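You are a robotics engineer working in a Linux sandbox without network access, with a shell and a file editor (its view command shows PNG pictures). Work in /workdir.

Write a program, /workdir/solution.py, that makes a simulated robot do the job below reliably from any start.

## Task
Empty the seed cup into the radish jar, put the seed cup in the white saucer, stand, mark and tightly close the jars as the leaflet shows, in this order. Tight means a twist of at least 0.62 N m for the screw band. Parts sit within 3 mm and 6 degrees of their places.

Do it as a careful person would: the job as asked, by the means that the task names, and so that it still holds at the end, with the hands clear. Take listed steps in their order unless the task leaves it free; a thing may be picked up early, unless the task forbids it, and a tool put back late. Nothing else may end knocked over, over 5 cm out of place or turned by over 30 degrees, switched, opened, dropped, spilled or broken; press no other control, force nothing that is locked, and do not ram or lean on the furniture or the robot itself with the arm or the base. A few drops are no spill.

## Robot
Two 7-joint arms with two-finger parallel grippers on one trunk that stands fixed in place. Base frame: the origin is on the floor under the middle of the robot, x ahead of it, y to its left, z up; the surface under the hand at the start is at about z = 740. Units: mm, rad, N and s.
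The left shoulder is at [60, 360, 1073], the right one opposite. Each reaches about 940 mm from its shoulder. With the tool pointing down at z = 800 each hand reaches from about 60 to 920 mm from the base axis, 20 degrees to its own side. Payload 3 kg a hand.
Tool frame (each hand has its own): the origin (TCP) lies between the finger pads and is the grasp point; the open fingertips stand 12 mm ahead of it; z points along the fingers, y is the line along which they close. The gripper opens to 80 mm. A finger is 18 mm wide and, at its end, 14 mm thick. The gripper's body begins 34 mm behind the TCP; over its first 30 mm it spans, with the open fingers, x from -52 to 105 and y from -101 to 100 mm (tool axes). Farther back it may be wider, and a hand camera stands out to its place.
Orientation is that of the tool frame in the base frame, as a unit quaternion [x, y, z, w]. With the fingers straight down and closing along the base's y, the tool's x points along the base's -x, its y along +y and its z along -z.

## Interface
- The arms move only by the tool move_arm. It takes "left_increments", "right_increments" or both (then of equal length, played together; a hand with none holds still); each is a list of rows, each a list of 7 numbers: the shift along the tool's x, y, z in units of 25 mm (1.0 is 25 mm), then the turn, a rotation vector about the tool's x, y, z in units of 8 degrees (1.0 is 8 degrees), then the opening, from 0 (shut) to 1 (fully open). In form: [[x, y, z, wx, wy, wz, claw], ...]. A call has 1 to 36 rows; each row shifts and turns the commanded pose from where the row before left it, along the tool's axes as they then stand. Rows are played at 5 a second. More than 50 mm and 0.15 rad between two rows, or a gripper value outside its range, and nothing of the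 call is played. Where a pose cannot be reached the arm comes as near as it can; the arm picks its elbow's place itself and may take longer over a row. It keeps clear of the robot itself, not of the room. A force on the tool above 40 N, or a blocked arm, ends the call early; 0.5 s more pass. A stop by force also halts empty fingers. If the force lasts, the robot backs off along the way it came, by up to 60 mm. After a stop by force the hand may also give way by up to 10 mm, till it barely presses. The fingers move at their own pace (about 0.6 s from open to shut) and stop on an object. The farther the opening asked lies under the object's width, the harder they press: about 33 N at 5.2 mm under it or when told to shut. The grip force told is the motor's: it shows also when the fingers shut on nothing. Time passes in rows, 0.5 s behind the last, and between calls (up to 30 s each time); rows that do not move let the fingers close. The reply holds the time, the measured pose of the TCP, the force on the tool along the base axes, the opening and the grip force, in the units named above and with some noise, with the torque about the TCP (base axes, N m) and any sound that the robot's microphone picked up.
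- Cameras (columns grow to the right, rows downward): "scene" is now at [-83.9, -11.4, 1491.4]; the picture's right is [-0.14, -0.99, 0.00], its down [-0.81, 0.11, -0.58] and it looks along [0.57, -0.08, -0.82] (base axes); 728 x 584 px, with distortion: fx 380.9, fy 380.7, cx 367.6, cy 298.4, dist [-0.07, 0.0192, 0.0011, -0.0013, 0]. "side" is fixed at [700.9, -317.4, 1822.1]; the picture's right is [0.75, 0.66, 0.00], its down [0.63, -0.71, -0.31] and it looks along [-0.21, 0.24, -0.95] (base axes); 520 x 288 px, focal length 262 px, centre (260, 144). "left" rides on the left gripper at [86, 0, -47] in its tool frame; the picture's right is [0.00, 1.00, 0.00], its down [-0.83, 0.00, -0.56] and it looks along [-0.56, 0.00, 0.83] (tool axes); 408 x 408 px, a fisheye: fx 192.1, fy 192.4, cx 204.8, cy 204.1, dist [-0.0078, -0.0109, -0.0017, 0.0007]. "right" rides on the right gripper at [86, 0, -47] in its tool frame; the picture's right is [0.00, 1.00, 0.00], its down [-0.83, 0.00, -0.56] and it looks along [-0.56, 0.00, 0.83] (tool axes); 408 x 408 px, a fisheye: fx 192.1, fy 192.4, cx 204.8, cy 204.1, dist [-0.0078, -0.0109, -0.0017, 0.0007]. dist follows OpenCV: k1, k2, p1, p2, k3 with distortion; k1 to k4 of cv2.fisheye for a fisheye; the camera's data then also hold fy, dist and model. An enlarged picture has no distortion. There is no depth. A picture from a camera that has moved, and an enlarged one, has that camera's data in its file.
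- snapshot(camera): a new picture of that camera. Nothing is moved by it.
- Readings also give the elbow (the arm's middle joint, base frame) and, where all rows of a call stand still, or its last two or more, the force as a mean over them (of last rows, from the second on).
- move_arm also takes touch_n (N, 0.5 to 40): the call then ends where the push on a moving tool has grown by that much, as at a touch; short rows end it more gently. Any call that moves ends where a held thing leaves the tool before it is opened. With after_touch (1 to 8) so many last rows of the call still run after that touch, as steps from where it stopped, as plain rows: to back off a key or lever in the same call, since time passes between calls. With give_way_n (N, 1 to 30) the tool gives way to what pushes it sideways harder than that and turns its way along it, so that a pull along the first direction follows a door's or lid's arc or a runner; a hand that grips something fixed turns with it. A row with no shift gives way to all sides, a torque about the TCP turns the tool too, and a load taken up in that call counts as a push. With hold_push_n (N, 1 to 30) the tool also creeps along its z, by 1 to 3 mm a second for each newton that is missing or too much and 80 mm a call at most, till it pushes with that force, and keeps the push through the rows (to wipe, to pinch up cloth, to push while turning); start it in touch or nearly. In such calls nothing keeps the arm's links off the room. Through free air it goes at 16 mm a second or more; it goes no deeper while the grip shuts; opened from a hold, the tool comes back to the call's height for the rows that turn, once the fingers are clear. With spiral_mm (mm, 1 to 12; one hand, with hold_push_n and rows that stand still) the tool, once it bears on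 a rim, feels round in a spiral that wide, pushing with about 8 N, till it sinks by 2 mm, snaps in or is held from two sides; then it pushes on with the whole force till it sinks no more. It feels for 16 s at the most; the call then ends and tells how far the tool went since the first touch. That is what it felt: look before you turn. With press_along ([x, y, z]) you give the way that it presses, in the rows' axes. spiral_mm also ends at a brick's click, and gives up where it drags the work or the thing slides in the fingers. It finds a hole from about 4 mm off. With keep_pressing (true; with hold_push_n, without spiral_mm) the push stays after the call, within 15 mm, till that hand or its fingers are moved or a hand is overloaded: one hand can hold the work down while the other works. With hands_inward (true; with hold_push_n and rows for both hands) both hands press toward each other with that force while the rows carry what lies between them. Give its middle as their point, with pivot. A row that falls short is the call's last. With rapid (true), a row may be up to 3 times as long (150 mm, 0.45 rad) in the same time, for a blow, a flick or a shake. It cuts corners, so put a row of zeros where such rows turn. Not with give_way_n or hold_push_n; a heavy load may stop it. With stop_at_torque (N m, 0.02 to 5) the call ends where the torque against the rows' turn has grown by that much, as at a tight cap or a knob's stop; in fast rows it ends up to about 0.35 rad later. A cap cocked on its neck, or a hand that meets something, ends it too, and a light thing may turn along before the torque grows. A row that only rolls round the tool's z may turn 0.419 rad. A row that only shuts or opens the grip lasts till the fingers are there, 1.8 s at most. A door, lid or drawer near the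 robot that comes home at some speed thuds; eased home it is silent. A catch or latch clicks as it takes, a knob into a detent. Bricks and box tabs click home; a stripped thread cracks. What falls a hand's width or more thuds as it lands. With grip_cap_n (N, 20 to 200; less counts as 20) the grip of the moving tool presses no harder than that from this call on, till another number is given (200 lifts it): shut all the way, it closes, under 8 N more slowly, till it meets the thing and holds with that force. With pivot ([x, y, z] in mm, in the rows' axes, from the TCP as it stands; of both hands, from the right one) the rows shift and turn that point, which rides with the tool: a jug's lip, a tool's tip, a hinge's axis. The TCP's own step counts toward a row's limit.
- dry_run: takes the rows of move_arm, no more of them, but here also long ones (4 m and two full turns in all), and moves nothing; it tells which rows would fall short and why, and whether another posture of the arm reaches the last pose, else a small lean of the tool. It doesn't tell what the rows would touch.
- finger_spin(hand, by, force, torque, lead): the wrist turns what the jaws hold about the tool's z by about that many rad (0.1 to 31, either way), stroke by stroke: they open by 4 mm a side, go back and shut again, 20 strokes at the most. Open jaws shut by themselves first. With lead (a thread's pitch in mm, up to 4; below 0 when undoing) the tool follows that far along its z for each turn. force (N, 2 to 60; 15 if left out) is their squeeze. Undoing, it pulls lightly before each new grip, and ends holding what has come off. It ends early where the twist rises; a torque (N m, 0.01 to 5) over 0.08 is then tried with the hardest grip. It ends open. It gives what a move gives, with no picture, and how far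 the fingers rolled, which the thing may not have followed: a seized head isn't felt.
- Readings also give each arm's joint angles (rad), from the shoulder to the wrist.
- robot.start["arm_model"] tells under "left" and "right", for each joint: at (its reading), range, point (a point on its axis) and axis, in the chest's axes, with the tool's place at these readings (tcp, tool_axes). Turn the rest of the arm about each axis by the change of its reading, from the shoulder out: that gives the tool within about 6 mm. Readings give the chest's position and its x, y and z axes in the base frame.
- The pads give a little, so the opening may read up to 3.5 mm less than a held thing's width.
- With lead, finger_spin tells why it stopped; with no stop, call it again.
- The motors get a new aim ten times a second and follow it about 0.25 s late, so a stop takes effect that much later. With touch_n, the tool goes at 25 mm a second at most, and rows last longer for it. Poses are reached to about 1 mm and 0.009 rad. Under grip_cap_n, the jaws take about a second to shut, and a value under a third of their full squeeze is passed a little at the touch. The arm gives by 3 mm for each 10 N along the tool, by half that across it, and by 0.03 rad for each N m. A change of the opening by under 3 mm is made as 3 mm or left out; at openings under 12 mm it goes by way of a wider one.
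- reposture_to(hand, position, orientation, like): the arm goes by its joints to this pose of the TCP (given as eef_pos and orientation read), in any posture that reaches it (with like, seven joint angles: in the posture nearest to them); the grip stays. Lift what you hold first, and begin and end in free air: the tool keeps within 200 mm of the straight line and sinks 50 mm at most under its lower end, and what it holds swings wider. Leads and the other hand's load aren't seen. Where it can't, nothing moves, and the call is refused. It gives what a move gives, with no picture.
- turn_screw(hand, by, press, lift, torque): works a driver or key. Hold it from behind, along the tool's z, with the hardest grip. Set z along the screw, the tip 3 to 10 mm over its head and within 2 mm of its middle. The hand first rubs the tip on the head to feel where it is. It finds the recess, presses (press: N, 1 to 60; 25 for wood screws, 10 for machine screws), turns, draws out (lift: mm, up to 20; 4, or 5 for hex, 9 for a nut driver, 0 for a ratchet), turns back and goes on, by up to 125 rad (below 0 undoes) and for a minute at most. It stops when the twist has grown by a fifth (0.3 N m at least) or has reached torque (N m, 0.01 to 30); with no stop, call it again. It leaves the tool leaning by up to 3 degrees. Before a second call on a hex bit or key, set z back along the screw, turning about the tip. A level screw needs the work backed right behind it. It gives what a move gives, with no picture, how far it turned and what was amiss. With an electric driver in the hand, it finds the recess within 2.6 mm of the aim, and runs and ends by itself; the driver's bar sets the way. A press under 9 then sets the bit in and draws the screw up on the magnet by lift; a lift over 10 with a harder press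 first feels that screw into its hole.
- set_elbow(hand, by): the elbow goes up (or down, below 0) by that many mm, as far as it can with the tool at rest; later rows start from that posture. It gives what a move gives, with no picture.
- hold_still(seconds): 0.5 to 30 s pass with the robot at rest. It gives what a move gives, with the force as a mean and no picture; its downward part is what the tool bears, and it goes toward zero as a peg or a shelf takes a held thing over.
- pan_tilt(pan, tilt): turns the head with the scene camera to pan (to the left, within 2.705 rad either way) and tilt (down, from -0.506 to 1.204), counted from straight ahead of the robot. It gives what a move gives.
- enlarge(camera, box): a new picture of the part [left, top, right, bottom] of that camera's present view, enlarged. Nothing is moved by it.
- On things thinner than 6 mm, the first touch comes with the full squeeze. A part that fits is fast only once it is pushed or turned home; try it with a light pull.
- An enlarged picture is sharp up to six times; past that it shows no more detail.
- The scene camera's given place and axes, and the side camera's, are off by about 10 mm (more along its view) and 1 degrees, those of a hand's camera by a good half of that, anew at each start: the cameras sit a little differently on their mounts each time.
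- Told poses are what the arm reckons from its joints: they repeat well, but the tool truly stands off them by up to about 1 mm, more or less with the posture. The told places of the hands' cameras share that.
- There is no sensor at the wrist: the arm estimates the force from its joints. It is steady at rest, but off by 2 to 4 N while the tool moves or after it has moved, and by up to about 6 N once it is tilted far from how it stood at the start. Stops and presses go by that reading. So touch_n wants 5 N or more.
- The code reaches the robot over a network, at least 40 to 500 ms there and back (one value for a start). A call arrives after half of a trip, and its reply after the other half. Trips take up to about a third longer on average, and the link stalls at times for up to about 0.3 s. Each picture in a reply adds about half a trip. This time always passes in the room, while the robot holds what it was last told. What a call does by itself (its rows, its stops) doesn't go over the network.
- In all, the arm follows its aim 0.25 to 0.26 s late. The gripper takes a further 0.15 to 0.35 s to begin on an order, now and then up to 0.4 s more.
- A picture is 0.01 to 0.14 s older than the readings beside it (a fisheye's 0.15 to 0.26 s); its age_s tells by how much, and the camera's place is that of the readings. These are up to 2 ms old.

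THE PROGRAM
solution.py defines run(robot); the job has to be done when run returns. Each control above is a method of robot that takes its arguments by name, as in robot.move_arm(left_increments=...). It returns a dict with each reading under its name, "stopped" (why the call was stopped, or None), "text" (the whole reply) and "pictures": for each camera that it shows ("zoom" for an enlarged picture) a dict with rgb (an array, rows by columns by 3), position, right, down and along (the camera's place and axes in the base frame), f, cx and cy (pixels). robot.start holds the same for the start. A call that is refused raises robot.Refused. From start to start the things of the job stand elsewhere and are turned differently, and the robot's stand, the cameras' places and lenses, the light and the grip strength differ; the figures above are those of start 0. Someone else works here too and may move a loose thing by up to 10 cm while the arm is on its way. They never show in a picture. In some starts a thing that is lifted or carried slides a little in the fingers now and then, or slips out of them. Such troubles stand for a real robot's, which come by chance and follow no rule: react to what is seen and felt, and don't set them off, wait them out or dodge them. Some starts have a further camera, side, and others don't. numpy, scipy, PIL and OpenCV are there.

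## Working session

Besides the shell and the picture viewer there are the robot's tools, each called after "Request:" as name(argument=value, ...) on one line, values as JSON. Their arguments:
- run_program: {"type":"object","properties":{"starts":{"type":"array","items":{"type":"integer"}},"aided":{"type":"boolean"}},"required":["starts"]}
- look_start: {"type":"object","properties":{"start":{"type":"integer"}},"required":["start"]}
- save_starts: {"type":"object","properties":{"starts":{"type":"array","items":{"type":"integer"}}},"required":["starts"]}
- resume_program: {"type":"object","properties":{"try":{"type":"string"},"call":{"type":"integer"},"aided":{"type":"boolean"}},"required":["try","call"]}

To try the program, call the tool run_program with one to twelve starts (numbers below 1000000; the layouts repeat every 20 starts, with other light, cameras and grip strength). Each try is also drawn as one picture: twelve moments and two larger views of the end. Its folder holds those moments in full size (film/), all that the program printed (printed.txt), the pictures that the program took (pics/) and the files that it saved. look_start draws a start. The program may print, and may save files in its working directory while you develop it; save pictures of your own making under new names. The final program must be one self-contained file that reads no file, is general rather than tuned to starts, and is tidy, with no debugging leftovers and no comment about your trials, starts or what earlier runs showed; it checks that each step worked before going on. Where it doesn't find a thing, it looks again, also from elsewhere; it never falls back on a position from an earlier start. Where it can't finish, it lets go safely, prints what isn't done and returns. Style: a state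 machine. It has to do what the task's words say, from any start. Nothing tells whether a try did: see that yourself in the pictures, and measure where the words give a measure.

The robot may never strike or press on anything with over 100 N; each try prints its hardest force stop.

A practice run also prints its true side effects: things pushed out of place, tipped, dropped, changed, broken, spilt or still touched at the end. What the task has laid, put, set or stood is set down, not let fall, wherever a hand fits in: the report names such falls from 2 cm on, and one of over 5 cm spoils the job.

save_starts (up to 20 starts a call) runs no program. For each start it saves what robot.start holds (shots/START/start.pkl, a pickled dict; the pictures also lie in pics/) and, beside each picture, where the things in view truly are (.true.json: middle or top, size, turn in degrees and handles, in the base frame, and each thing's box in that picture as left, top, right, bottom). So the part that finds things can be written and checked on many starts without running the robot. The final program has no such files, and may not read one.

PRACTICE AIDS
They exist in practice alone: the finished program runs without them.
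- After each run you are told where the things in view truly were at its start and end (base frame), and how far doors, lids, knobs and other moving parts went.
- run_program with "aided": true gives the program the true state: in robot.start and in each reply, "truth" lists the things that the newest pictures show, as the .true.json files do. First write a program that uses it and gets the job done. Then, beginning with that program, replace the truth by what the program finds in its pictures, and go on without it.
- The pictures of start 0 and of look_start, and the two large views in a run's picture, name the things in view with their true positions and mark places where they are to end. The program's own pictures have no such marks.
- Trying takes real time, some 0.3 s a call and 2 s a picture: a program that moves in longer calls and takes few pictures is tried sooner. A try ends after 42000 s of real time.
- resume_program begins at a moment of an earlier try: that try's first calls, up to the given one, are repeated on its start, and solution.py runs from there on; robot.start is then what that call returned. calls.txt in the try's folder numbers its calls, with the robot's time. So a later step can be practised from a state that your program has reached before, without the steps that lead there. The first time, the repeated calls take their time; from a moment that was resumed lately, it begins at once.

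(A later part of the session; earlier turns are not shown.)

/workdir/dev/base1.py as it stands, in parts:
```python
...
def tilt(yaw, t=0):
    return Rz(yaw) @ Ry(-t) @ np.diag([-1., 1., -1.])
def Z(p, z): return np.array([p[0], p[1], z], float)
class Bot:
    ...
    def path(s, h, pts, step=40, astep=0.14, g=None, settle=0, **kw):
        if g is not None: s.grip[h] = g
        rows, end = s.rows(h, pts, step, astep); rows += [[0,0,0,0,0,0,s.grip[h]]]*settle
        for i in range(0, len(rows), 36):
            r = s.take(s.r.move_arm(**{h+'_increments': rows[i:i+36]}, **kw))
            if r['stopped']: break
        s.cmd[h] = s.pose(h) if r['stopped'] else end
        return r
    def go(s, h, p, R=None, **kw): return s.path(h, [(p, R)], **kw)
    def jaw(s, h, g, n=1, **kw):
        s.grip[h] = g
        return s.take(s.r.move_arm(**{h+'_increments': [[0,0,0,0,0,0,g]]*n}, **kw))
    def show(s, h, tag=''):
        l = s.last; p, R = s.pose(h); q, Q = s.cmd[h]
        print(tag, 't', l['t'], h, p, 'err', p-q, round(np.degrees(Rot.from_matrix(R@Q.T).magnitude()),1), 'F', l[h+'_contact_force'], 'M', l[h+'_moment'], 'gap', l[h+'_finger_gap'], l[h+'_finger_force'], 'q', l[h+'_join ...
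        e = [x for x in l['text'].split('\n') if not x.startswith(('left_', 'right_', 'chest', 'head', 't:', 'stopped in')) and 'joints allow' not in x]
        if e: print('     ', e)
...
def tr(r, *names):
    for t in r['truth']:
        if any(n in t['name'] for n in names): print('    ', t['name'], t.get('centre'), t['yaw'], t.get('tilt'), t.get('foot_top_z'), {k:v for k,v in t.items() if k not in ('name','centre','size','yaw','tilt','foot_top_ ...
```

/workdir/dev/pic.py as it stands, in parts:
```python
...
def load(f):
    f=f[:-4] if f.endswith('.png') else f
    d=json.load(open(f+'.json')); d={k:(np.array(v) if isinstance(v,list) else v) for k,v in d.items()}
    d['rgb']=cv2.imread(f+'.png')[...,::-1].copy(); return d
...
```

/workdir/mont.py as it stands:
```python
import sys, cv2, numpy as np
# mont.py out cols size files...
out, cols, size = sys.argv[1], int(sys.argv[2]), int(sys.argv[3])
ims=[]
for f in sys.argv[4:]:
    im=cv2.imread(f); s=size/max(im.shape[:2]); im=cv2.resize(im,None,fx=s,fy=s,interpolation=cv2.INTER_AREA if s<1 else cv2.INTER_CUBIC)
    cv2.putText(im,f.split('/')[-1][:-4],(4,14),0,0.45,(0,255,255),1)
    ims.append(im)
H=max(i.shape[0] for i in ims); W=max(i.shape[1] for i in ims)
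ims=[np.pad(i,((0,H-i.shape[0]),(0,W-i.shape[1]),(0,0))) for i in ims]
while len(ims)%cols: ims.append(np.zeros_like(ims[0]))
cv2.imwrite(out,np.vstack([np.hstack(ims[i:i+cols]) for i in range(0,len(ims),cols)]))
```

```bash
cd /workdir && ls && cat dev/base1.py && cat dev/kin.py && cat dev/pic.py
```

```text
dev
mont.py
pics
runs
sheet.py
shots
solution.py
start0
import numpy as np, cv2, pickle
from scipy.spatial.transform import Rotation as Rot
np.set_printoptions(precision=2, suppress=True, linewidth=200)
def Rz(d): return Rot.from_euler('z', d, degrees=True).as_matrix()
def Ry(d): return Rot.from_euler('y', d, degrees=True).as_matrix()
def tilt(yaw, t=0):
    return Rz(yaw) @ Ry(-t) @ np.diag([-1., 1., -1.])
def Z(p, z): return np.array([p[0], p[1], z], float)
class Bot:
    def __init__(s, robot, grip=None):
        s.r = robot; s.last = dict(robot.start); s.grip = grip or {'left': 1.0, 'right': 1.0}
        if 'left_eef_pos' not in s.last: s.take(robot.hold_still(seconds=0.5))
        s.cmd = {h: s.pose(h) for h in ('left', 'right')}
        s.sp = robot.start['pictures'].get('scene') or robot.snapshot(camera='scene')['pictures']['scene']
    def take(s, r):
        s.last.update(r); return r
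    def pose(s, h):
        return np.array(s.last[h+'_eef_pos'], float), Rot.from_quat(s.last[h+'_orientation']).as_matrix()
    def sync(s, h): s.cmd[h] = s.pose(h)
    def rows(s, h, pts, step=40, astep=0.14):
        p, R = s.cmd[h]; out = []; g = s.grip[h]
        for q, Q in pts:
            q = np.array(q, float); Q = R if Q is None else Q
            rv = Rot.from_matrix(R.T @ Q).as_rotvec()
            n = int(max(1, np.ceil(np.linalg.norm(q-p)/step), np.ceil(np.linalg.norm(rv)/astep)))
            d = (q-p)/n; dR = Rot.from_rotvec(rv/n).as_matrix()
            for i in range(n):
                out.append(list(R.T @ d/25) + list(np.degrees(rv/n)/8) + [g]); R = R @ dR
            p = q
        return [[float(x) for x in r] for r in out], (p, R)
    def path(s, h, pts, step=40, astep=0.14, g=None, settle=0, **kw):
        if g is not None: s.grip[h] = g
        rows, end = s.rows(h, pts, step, astep); rows += [[0,0,0,0,0,0,s.grip[h]]]*settle
        for i in range(0, len(rows), 36):
            r = s.take(s.r.move_arm(**{h+'_increments': rows[i:i+36]}, **kw))
            if r['stopped']: break
        s.cmd[h] = s.pose(h) if r['stopped'] else end
        return r
    def go(s, h, p, R=None, **kw): return s.path(h, [(p, R)], **kw)
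    def jaw(s, h, g, n=1, **kw):
        s.grip[h] = g
        return s.take(s.r.move_arm(**{h+'_increments': [[0,0,0,0,0,0,g]]*n}, **kw))
    def show(s, h, tag=''):
        l = s.last; p, R = s.pose(h); q, Q = s.cmd[h]
        print(tag, 't', l['t'], h, p, 'err', p-q, round(np.degrees(Rot.from_matrix(R@Q.T).magnitude()),1), 'F', l[h+'_contact_force'], 'M', l[h+'_moment'], 'gap', l[h+'_finger_gap'], l[h+'_finger_force'], 'q', l[h+'_joint angles'], (l['stopped'] or '')[:90])
        e = [x for x in l['text'].split('\n') if not x.startswith(('left_', 'right_', 'chest', 'head', 't:', 'stopped in')) and 'joints allow' not in x]
        if e: print('     ', e)
def zoom(b, pt, rad):
    p = b.sp
    d = np.array(pt, float) - p['position']; z = d @ p['along']
    u, v = p['cx'] + p['f']*(d@p['right'])/z, p['cy'] + p['f']*(d@p['down'])/z
    w = max(rad/z*p['f'], 30)
    return b.r.enlarge(camera='scene', box=[int(u-w*1.25), int(v-w), int(u+w*1.25), int(v+w)])
def tr(r, *names):
    for t in r['truth']:
        if any(n in t['name'] for n in names): print('    ', t['name'], t.get('centre'), t['yaw'], t.get('tilt'), t.get('foot_top_z'), {k:v for k,v in t.items() if k not in ('name','centre','size','yaw','tilt','foot_top_z')} or '')
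import numpy as np, pickle
from scipy.spatial.transform import Rotation as Rot
np.set_printoptions(precision=2, suppress=True, linewidth=200)
def Rz(d): return Rot.from_euler('z', d, degrees=True).as_matrix()
def Ry(d): return Rot.from_euler('y', d, degrees=True).as_matrix()
def tilt(yaw, t=0): return Rz(yaw) @ Ry(-t) @ np.diag([-1., 1., -1.])
class Arm:
    def __init__(s, start, h):
        m = start['arm_model'][h]; s.at = np.array(m['at']); s.lim = np.array(m['range'])
        o = np.array(start['chest position']); s.pt = np.array(m['point']) + o
        s.ax = np.array(m['axis']); s.ax /= np.linalg.norm(s.ax, axis=1)[:, None]
        s.tcp = np.array(m['tcp']) + o; s.R = Rot.from_matrix(np.array(m['tool_axes']).T).as_matrix()
    def fk(s, q):
        R = np.eye(3); t = np.zeros(3); P = []; A = []
        for i in range(7):
            P.append(R @ s.pt[i] + t); A.append(R @ s.ax[i])
            Ri = Rot.from_rotvec(s.ax[i]*(q[i]-s.at[i])).as_matrix()
            t = t + R @ (s.pt[i] - Ri @ s.pt[i]); R = R @ Ri
        return R @ s.tcp + t, R @ s.R, np.array(P), np.array(A)
if __name__ == '__main__':
    st = pickle.load(open('shots/2/start.pkl', 'rb'))
    for h in ('left', 'right'):
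        a = Arm(st, h); p, R, P, A = a.fk(np.zeros(7)); print(h, p, '\n', R, '\n', np.hstack([P, A]), a.lim)
    a = Arm(st, 'left'); print(a.fk([-2.47, -0.435, 2.829, 1.941, 2.876, -0.574, 1.361])[0])
import json, numpy as np, cv2
np.set_printoptions(precision=2, suppress=True, linewidth=200)
def load(f):
    f=f[:-4] if f.endswith('.png') else f
    d=json.load(open(f+'.json')); d={k:(np.array(v) if isinstance(v,list) else v) for k,v in d.items()}
    d['rgb']=cv2.imread(f+'.png')[...,::-1].copy(); return d
def ray(p,u,v):
    return p['along']+p['right']*(u-p['cx'])/p['f']+p['down']*(v-p['cy'])/p['f']
def onz(p,u,v,z):
    r=ray(p,u,v); return p['position']+r*(z-p['position'][2])/r[2]
def proj(p,X):
    d=np.asarray(X,float)-p['position']; z=d@p['along']
    return np.stack([p['cx']+p['f']*(d@p['right'])/z,p['cy']+p['f']*(d@p['down'])/z],-1)
```

View /workdir/start0/pics/000_scene.png

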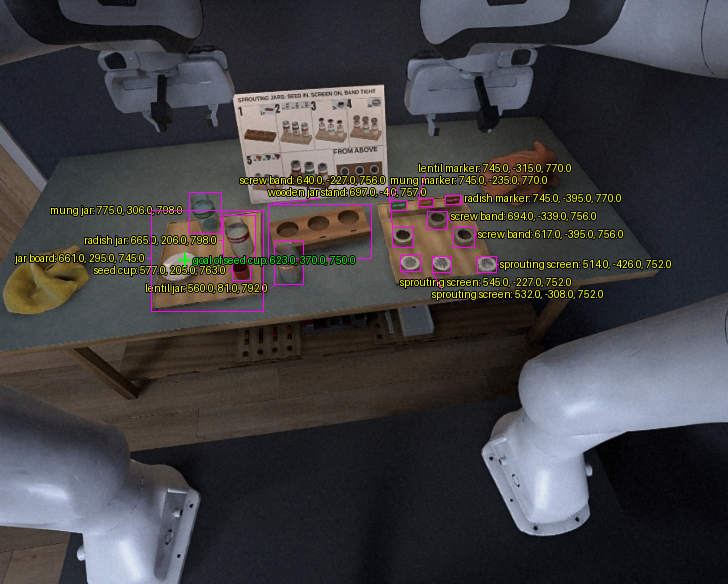

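```bash
cd /workdir && ls pics runs runs/002* runs/002*/pics | head -100; cat shots/3/pics/*scene.true.json | head -c 3000; ls shots/3/pics
```

```text
pics:
leaf.png
m.png
sheet0.png
sheet1.png
sheet2.png
sheet3.png

runs:
002_start0
003_start0
004_start12
005_start2
006_start2
007_start0
008_start2
009_start2
010_start2

runs/002_start0:
calls.txt
film
film.png
pics
printed.txt
solution.py

runs/002_start0/pics:
000_left.json
000_left.png
000_right.json
000_right.png
000_scene.json
000_scene.png
000_side.json
000_side.png
001_zoom.json
001_zoom.png
002_zoom.json
002_zoom.png
003_zoom.json
003_zoom.png
004_zoom.json
004_zoom.png
005_zoom.json
005_zoom.png
006_zoom.json
006_zoom.png
{"time_s": 0.0, "things": [{"name": "seed cup", "centre": [545.0, 193.0, 763.0], "size": [40.0, 39.0, 34.0], "yaw": -65.0, "tilt": 0, "foot_top_z": [746.0, 780.0], "box": [288, 318, 302, 334]}, {"name": "radish jar", "centre": [686.0, 295.0, 798.0], "size": [58.0, 58.0, 105.0], "yaw": -87.0, "tilt": 0, "foot_top_z": [746.0, 851.0], "box": [257, 270, 281, 304]}, {"name": "cup saucer", "top": [543.0, 341.0, 750.0], "size": [57.0, 57.0], "yaw": -87.0}, {"name": "wooden jar stand", "centre": [572.0, 3.0, 757.0], "size": [264.0, 112.0, 34.0], "yaw": -180.0, "tilt": 0, "foot_top_z": [740.0, 774.0], "box": [339, 285, 380, 357]}, {"name": "radish marker", "centre": [695.0, -371.0, 770.0], "size": [44.0, 4.0, 48.0], "yaw": -87.0, "tilt": 0, "foot_top_z": [746.0, 794.0], "box": [461, 279, 474, 286]}, {"name": "sprouting screen", "centre": [486.0, -214.0, 752.0], "size": [49.0, 49.0, 13.0], "yaw": -87.0, "tilt": 0, "foot_top_z": [746.0, 759.0], "box": [424, 332, 441, 346]}, {"name": "mung jar", "centre": [649.0, 390.0, 798.0], "size": [58.0, 58.0, 105.0], "yaw": 158.0, "tilt": 0, "foot_top_z": [746.0,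 851.0], "box": [224, 278, 250, 313]}, {"name": "mung marker", "centre": [686.0, -211.0, 770.0], "size": [44.0, 4.0, 48.0], "yaw": -87.0, "tilt": 0, "foot_top_z": [746.0, 794.0], "box": [415, 283, 428, 290]}, {"name": "sprouting screen", "centre": [491.0, -302.0, 752.0], "size": [49.0, 49.0, 13.0], "yaw": -87.0, "tilt": 0, "foot_top_z": [746.0, 759.0], "box": [453, 329, 469, 343]}, {"name": "lentil jar", "centre": [638.0, 204.0, 798.0], "size": [58.0, 58.0, 105.0], "yaw": 21.0, "tilt": 0, "foot_top_z": [746.0, 851.0], "box": [283, 279, 306, 313]}, {"name": "lentil marker", "centre": [691.0, -291.0, 770.0], "size": [44.0, 4.0, 48.0], "yaw": -87.0, "tilt": 0, "foot_top_z": [746.0, 794.0], "box": [438, 281, 452, 288]}, {"name": "sprouting screen", "centre": [496.0, -390.0, 752.0], "size": [49.0, 49.0, 13.0], "yaw": -87.0, "tilt": 0, "foot_top_z": [746.0, 759.0], "box": [480, 327, 497, 341]}, {"name": "screw band", "centre": [626.0, -218.0, 756.0], "size": [56.0, 56.0, 20.0], "yaw": -165.0, "tilt": 0, "foot_top_z": [746.0, 766.0], "box": [417, 296, 434, 313]}, {"name": "screw band", "centre": [586.0, -297.0, 756.0], "size": [56.0, 56.0, 20.0], "yaw": 93.0, "tilt": 0, "foot_top_z": [746.0, 766.0], "box": [443, 304, 461, 321]}, {"name": "screw band", "centre": [650.0, -382.0, 756.0], "size": [56.0, 56.0, 20.0], "yaw": 10.0, "tilt": 0, "foot_top_z": [746.0, 766.0], "box": [464, 290, 482, 305]}, {"name": "copper coil", "centre": [885.0, 165.0, 1485.0], "size": [26.0, 26.0, 18.0], "yaw": 90.0, "tilt": 0, "foot_top_z": [1476.0, 1494.0], "box": [269, 1, 283, 10]}]}000_left.json
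000_left.png
000_left.true.json
000_right.json
000_right.png
000_right.true.json
000_scene.json
000_scene.png
000_scene.true.json
000_side.json
000_side.png
000_side.true.json
```

View /workdir/pics/leaf.png

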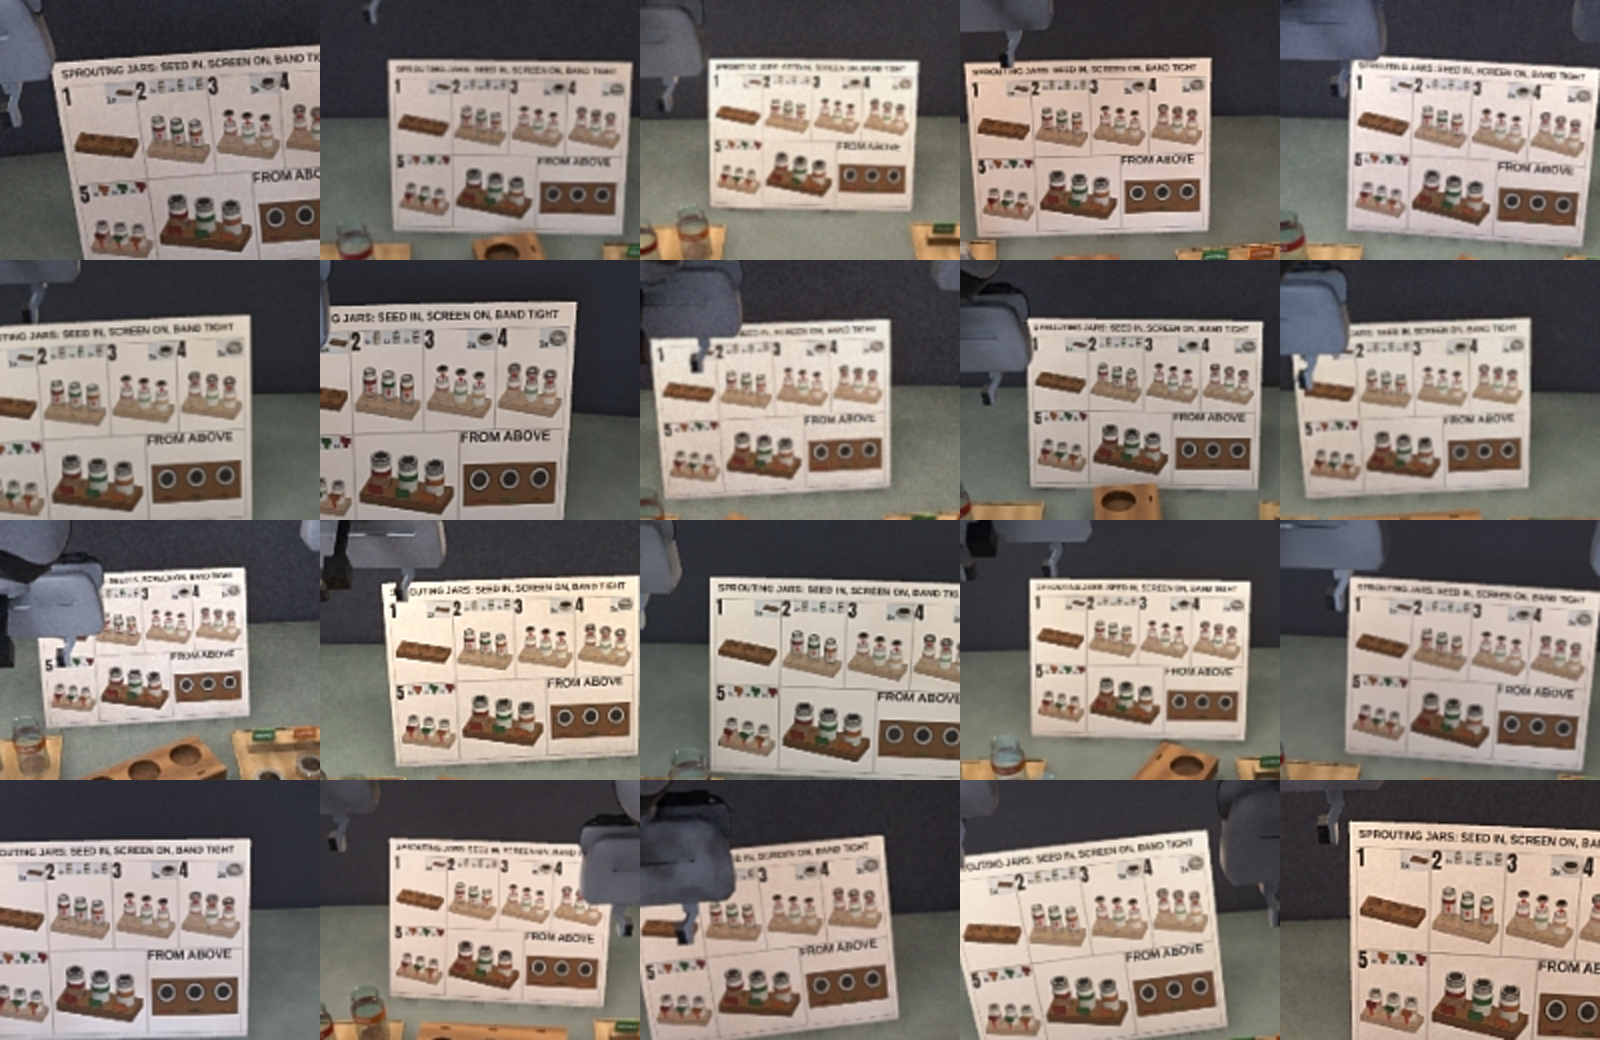

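```bash
cd /workdir && cat > dev/layouts.py <<'E'
import json, glob, numpy as np, cv2
def things(s):
    out = {}
    for f in sorted(glob.glob(f'/workdir/shots/{s}/pics/*.true.json')):
        for t in json.load(open(f))['things']:
            c = t.get('centre') or t.get('top')
            out[(t['name'], tuple(c))] = t
    return list(out.values())
if __name__ == '__main__':
    tiles = []
    for s in range(20):
        im = np.full((300, 560, 3), 255, np.uint8); k = 0.5
        P = lambda x, y: (int(280 - y*k), int(300 - (x-380)*k))
        for t in things(s):
            c = t.get('centre') or t.get('top'); n = t['name']
            col = {'radish': (0,0,255), 'mung': (0,160,0), 'lentil': (0,140,255)}.get(n.split()[0], (90,90,90))
            if n in ('wooden jar stand', 'jar board', 'band board') or 'marker' in n:
                a = np.radians(t['yaw']); u = np.array([np.cos(a), np.sin(a)]); v = np.array([-u[1], u[0]])
                pts = [P(*(np.array(c[:2]) + i*u*t['size'][0]/2 + j*v*t['size'][1]/2)) for i, j in ((1,1),(1,-1),(-1,-1),(-1,1))]
                cv2.polylines(im, [np.array(pts)], True, col, 1)
                if 'stand' in n: cv2.line(im, P(*c[:2]), P(*(np.array(c[:2]) - 56*v)), (255,0,0), 2)
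            elif c[2] < 900:
                r = t['size'][0]/2 if 'saucer' not in n else 46
                cv2.circle(im, P(*c[:2]), int(r*k), (200,0,200) if 'cup' == n[-3:] else col, 2 if 'band' in n else 1)
        cv2.putText(im, str(s), (5, 20), 0, 0.7, (0,0,0), 2); cv2.rectangle(im, (0,0), (559,299), (0,0,0), 1)
        for x in (500, 700, 900): cv2.line(im, P(x, 560), P(x, 520), (0,0,0), 1)
        tiles.append(im)
    cv2.imwrite('/workdir/pics/layouts.png', np.vstack([np.hstack(tiles[i:i+4]) for i in range(0, 20, 4)]))
E
python3 dev/layouts.py
```

```text
(no output)
```

View /workdir/pics/layouts.png

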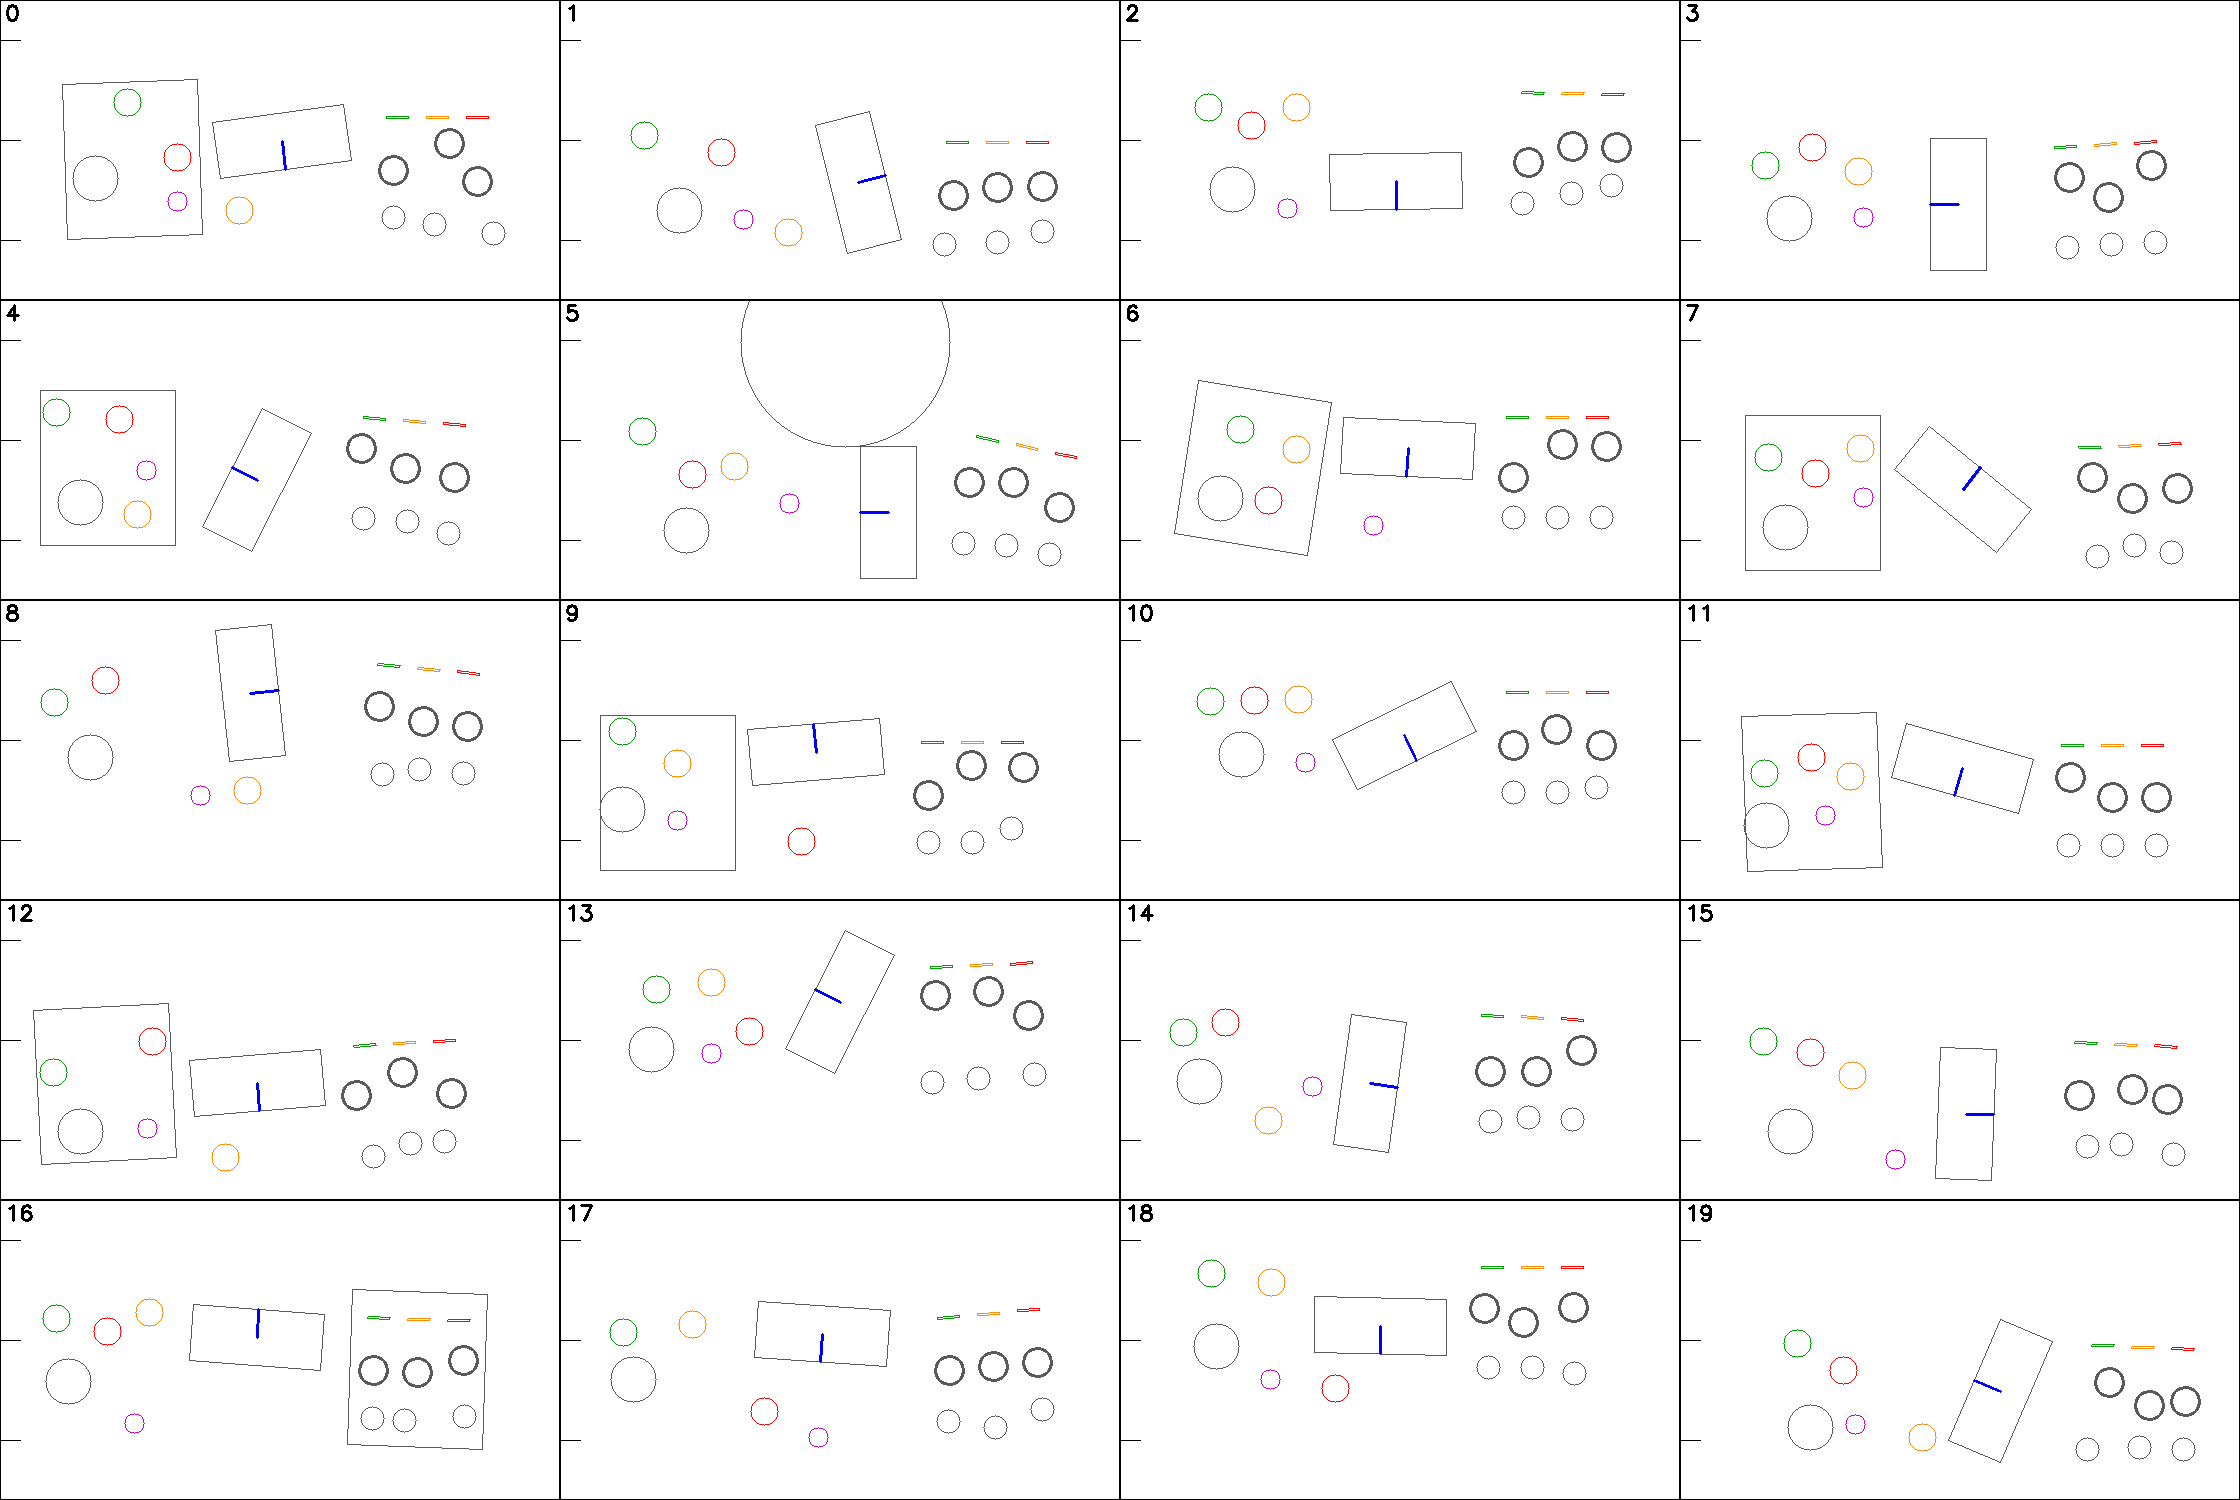

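```bash
cd /workdir
cat dev/base1.py > solution.py; cat >> solution.py <<'E'
def run(robot):
    b = Bot(robot); log = []
    T = {t['name']: t for t in robot.start['truth']}
    def walk(h, pts, n=4):
        for p, R in pts:
            p0, R0 = b.cmd[h]; rv = Rot.from_matrix(R @ R0.T).as_rotvec()
            for k in range(1, n+1):
                q = p0 + (np.array(p)-p0)*k/n; Q = Rot.from_rotvec(rv*k/n).as_matrix() @ R0
                b.go(h, q, Q); log.append((h, q, Q, b.last[h+'_joint angles'], b.last[h+'_eef_pos']))
    for h in ('left', 'right'): log.append((h, *b.cmd[h], b.last[h+'_joint angles'], b.last[h+'_eef_pos']))
    walk('left', [((600,300,1000), tilt(0)), ((600,300,1000), tilt(-90)), ((550,200,1000), tilt(-180)), ((550,200,1000), tilt(-180,-50)), ((650,300,1000), tilt(-150,-50)), ((650,300,1000), tilt(-150,0)), ((600,400,1050), tilt(-60,0)), ((450,450,1100), tilt(0,0))], 3)
    h = 'right'
    walk(h, [((600,0,1000), tilt(0)), ((600,0,1000), tilt(120)), ((600,0,1000), tilt(220)), ((600,0,1000), tilt(100)), ((600,0,1000), tilt(-40)), ((700,-300,950), tilt(0,32))], 3)
    pickle.dump(log, open('log.pkl', 'wb'))
    print(robot.dry_run(right_increments=[[1,0,0,0,0,0,1]])['text'])
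    m = T['mung marker']; s = T['wooden jar stand']; print(m, s)
    hd = m['yaw']+90; R = tilt(hd, 32); c = np.array(m['centre'])
    g = Z(c, 786); back = -R[:,2]
    b.go(h, Z(g, 850), R, g=0.74); b.show(h, 'above')
    robot.enlarge(camera=h, box=[104,40,304,240]); robot.snapshot(camera=h)
    b.go(h, g, R, step=10, touch_n=8); b.show(h, 'at')
    robot.enlarge(camera=h, box=[129,40,279,190])
    b.jaw(h, 0.0, 4); b.show(h, 'shut')
    b.go(h, Z(g, 830), R, step=10); b.show(h, 'up'); tr(robot.enlarge(camera=h, box=[129,40,279,190]), 'mung marker')
    a = np.radians(s['yaw']); u = np.array([np.cos(a), np.sin(a), 0]); v = np.array([-u[1], u[0], 0]); v = v if v[0] > 0 else -v
    slot = np.array(s['centre']) - 42*v; R = tilt(np.degrees(np.arctan2(v[1], v[0])), 32)
    b.path(h, [(Z(g, 860), None), (Z(slot, 860), R), (Z(slot, 822), R)]); b.show(h, 'over')
    tr(robot.enlarge(camera=h, box=[129,40,279,190]), 'mung marker', 'stand'); robot.snapshot(camera=h)
    b.go(h, Z(slot, 785), R, step=3, touch_n=6); b.show(h, 'in')
    tr(robot.enlarge(camera=h, box=[129,40,279,190]), 'mung marker', 'stand')
    b.jaw(h, 0.74, 3); b.go(h, Z(slot, 850), R, step=10)
    tr(robot.snapshot(camera=h), 'mung marker', 'stand')
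    b.go(h, Z(slot, 900)+[86,0,0], tilt(0)); robot.snapshot(camera=h); robot.enlarge(camera=h, box=[104,200,304,400])
E
```

```text
(no output)
```

Request:
run_program(starts=[2], aided=true)

```text
start 2: the program ran to its end; ended at 95 s after 62 calls; force stops 0; side effects: none; picture: runs/011_start2/film.png
truly, at the start (base frame, mm): seed cup middle [563.0, 225.0, 763.0], turned 104.0 degrees; radish jar middle [730.0, 297.0, 798.0], turned 36.0 degrees; cup saucer top [602.0, 336.0, 750.0], turned -88.0 degrees; wooden jar stand middle [617.0, 8.0, 757.0], turned -89.0 degrees; radish marker middle [791.0, -426.0, 770.0], turned -91.0 degrees; sprouting screen middle [573.0, -245.0, 752.0], turned 70.0 degrees; mung jar middle [765.0, 383.0, 798.0], turned -90.0 degrees; mung marker middle [794.0, -266.0, 770.0], turned -91.0 degrees; sprouting screen middle [593.0, -342.0, 752.0], turned -91.0 degrees; lentil jar middle [765.0, 207.0, 798.0], turned -90.0 degrees; lentil marker middle [793.0, -346.0, 770.0], turned -91.0 degrees; sprouting screen middle [610.0, -422.0, 752.0], turned -161.0 degrees; screw band middle [656.0, -256.0, 756.0], turned 65.0 degrees; screw band middle [688.0, -344.0, 756.0], turned 89.0 degrees; screw band middle [686.0, -432.0, 756.0], turned 89.0 degrees
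truly, at the end (base frame, mm): seed cup middle [563.0, 225.0, 763.0], turned 104.0 degrees; radish jar middle [730.0, 297.0, 798.0], turned 36.0 degrees; cup saucer top [602.0, 336.0, 750.0], turned -88.0 degrees; wooden jar stand middle [617.0, 8.0, 757.0], turned -89.0 degrees; radish marker middle [791.0, -426.0, 770.0], turned -91.0 degrees; sprouting screen middle [573.0, -245.0, 752.0], turned 70.0 degrees; mung jar middle [765.0, 383.0, 798.0], turned -90.0 degrees; mung marker middle [575.0, 8.0, 776.0], turned -89.0 degrees; sprouting screen middle [593.0, -342.0, 752.0], turned -91.0 degrees; lentil jar middle [765.0, 207.0, 798.0], turned -90.0 degrees; lentil marker middle [793.0, -346.0, 770.0], turned -91.0 degrees; sprouting screen middle [610.0, -422.0, 752.0], turned -160.0 degrees; screw band middle [655.0, -255.0, 756.0], turned 65.0 degrees; screw band middle [688.0, -344.0, 756.0], turned 89.0 degrees; screw band middle [686.0, -432.0, 756.0], turned 89.0 degrees; jar board middle [695.0, 295.0, 745.0], turned -90.0 degrees
every row is in reach
{'name': 'mung marker', 'centre': [794.0, -266.0, 770.0], 'size': [44.0, 4.0, 48.0], 'yaw': -91.0, 'tilt': 0, 'foot_top_z': [746.0, 794.0]} {'name': 'wooden jar stand', 'centre': [617.0, 8.0, 757.0], 'size': [264.0, 112.0, 34.0], 'yaw': -89.0, 'tilt': 0, 'foot_top_z': [740.0, 774.0]}
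above t 70.2 right [ 794.4 -266.9  849.4] err [ 0.4 -0.9 -0.6] 0.2 F [-0.2, -2.5, 0.8] M [0.26, -0.13, -0.05] gap 59.1 0.0 q [0.119, 0.74, -0.042, 1.785, -0.483, 0.066, 0.59] 
at t 75.2 right [ 795.6 -265.   786.1] err [1.6 1.  0.1] 0.2 F [-0.8, -2.1, 0.3] M [0.03, -0.27, -0.08] gap 59.1 0.0 q [0.173, 0.888, -0.108, 1.714, -0.475, -0.016, 0.623] 
shut t 77.6 right [ 795.5 -265.   786. ] err [1.5 1.  0. ] 0.2 F [-0.8, -1.8, 0.6] M [0.01, -0.27, -0.1] gap 44.1 27.4 q [0.171, 0.888, -0.106, 1.714, -0.475, -0.016, 0.623] 
up t 79.4 right [ 795.2 -265.3  829.3] err [ 1.2  0.7 -0.7] 0.2 F [-0.8, -1.4, -1.8] M [0.11, -0.39, -0.14] gap 44.1 26.9 q [0.141, 0.785, -0.066, 1.765, -0.471, 0.04, 0.592] 
     mung marker [794.0, -265.0, 814.0] -91.0 0 [790.0, 838.0] 
over t 83.0 right [575.7   8.5 822.2] err [0.69 1.23 0.2 ] 0.1 F [-1.4, -2.8, -1.2] M [0.27, -0.47, 0.0] gap 44.1 26.8 q [1.203, 0.672, -0.614, 2.131, -0.539, 0.012, 1.297] 
     wooden jar stand [617.0, 8.0, 757.0] -89.0 0 [740.0, 774.0] 
     mung marker [574.0, 8.0, 806.0] -89.0 0 [782.0, 830.0] 
in t 87.1 right [576.    8.  791.9] err [0. 0. 0.] 0.0 F [-0.8, -3.2, 1.8] M [0.35, -0.28, 0.0] gap 44.1 26.7 q [1.201, 0.759, -0.613, 2.103, -0.518, -0.038, 1.318] stopped in row 12 (right hand): the force on the tool changed by as much as was asked; the
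     wooden jar stand [617.0, 8.0, 757.0] -89.0 0 [740.0, 774.0] 
     mung marker [575.0, 8.0, 776.0] -89.0 0 [752.0, 800.0] 
     wooden jar stand [617.0, 8.0, 757.0] -89.0 0 [740.0, 774.0] 
     mung marker [575.0, 8.0, 776.0] -89.0 0 [752.0, 800.0]
```

```bash
cd /workdir && ls runs/011_start2 runs/011_start2/pics | tr '\n' ' ' && python3 mont.py pics/m.png 5 408 $(ls runs/011_start2/pics/*.png | tail -n +5)
```

```text
runs/011_start2: calls.txt film film.png log.pkl pics printed.txt solution.py  runs/011_start2/pics: 000_left.json 000_left.png 000_right.json 000_right.png 000_scene.json 000_scene.png 000_side.json 000_side.png 057_zoom.json 057_zoom.png 058_right.json 058_right.png 060_zoom.json 060_zoom.png 064_zoom.json 064_zoom.png 067_zoom.json 067_zoom.png 068_right.json 068_right.png 070_zoom.json 070_zoom.png 074_right.json 074_right.png 076_right.json 076_right.png 077_zoom.json 077_zoom.png 
```

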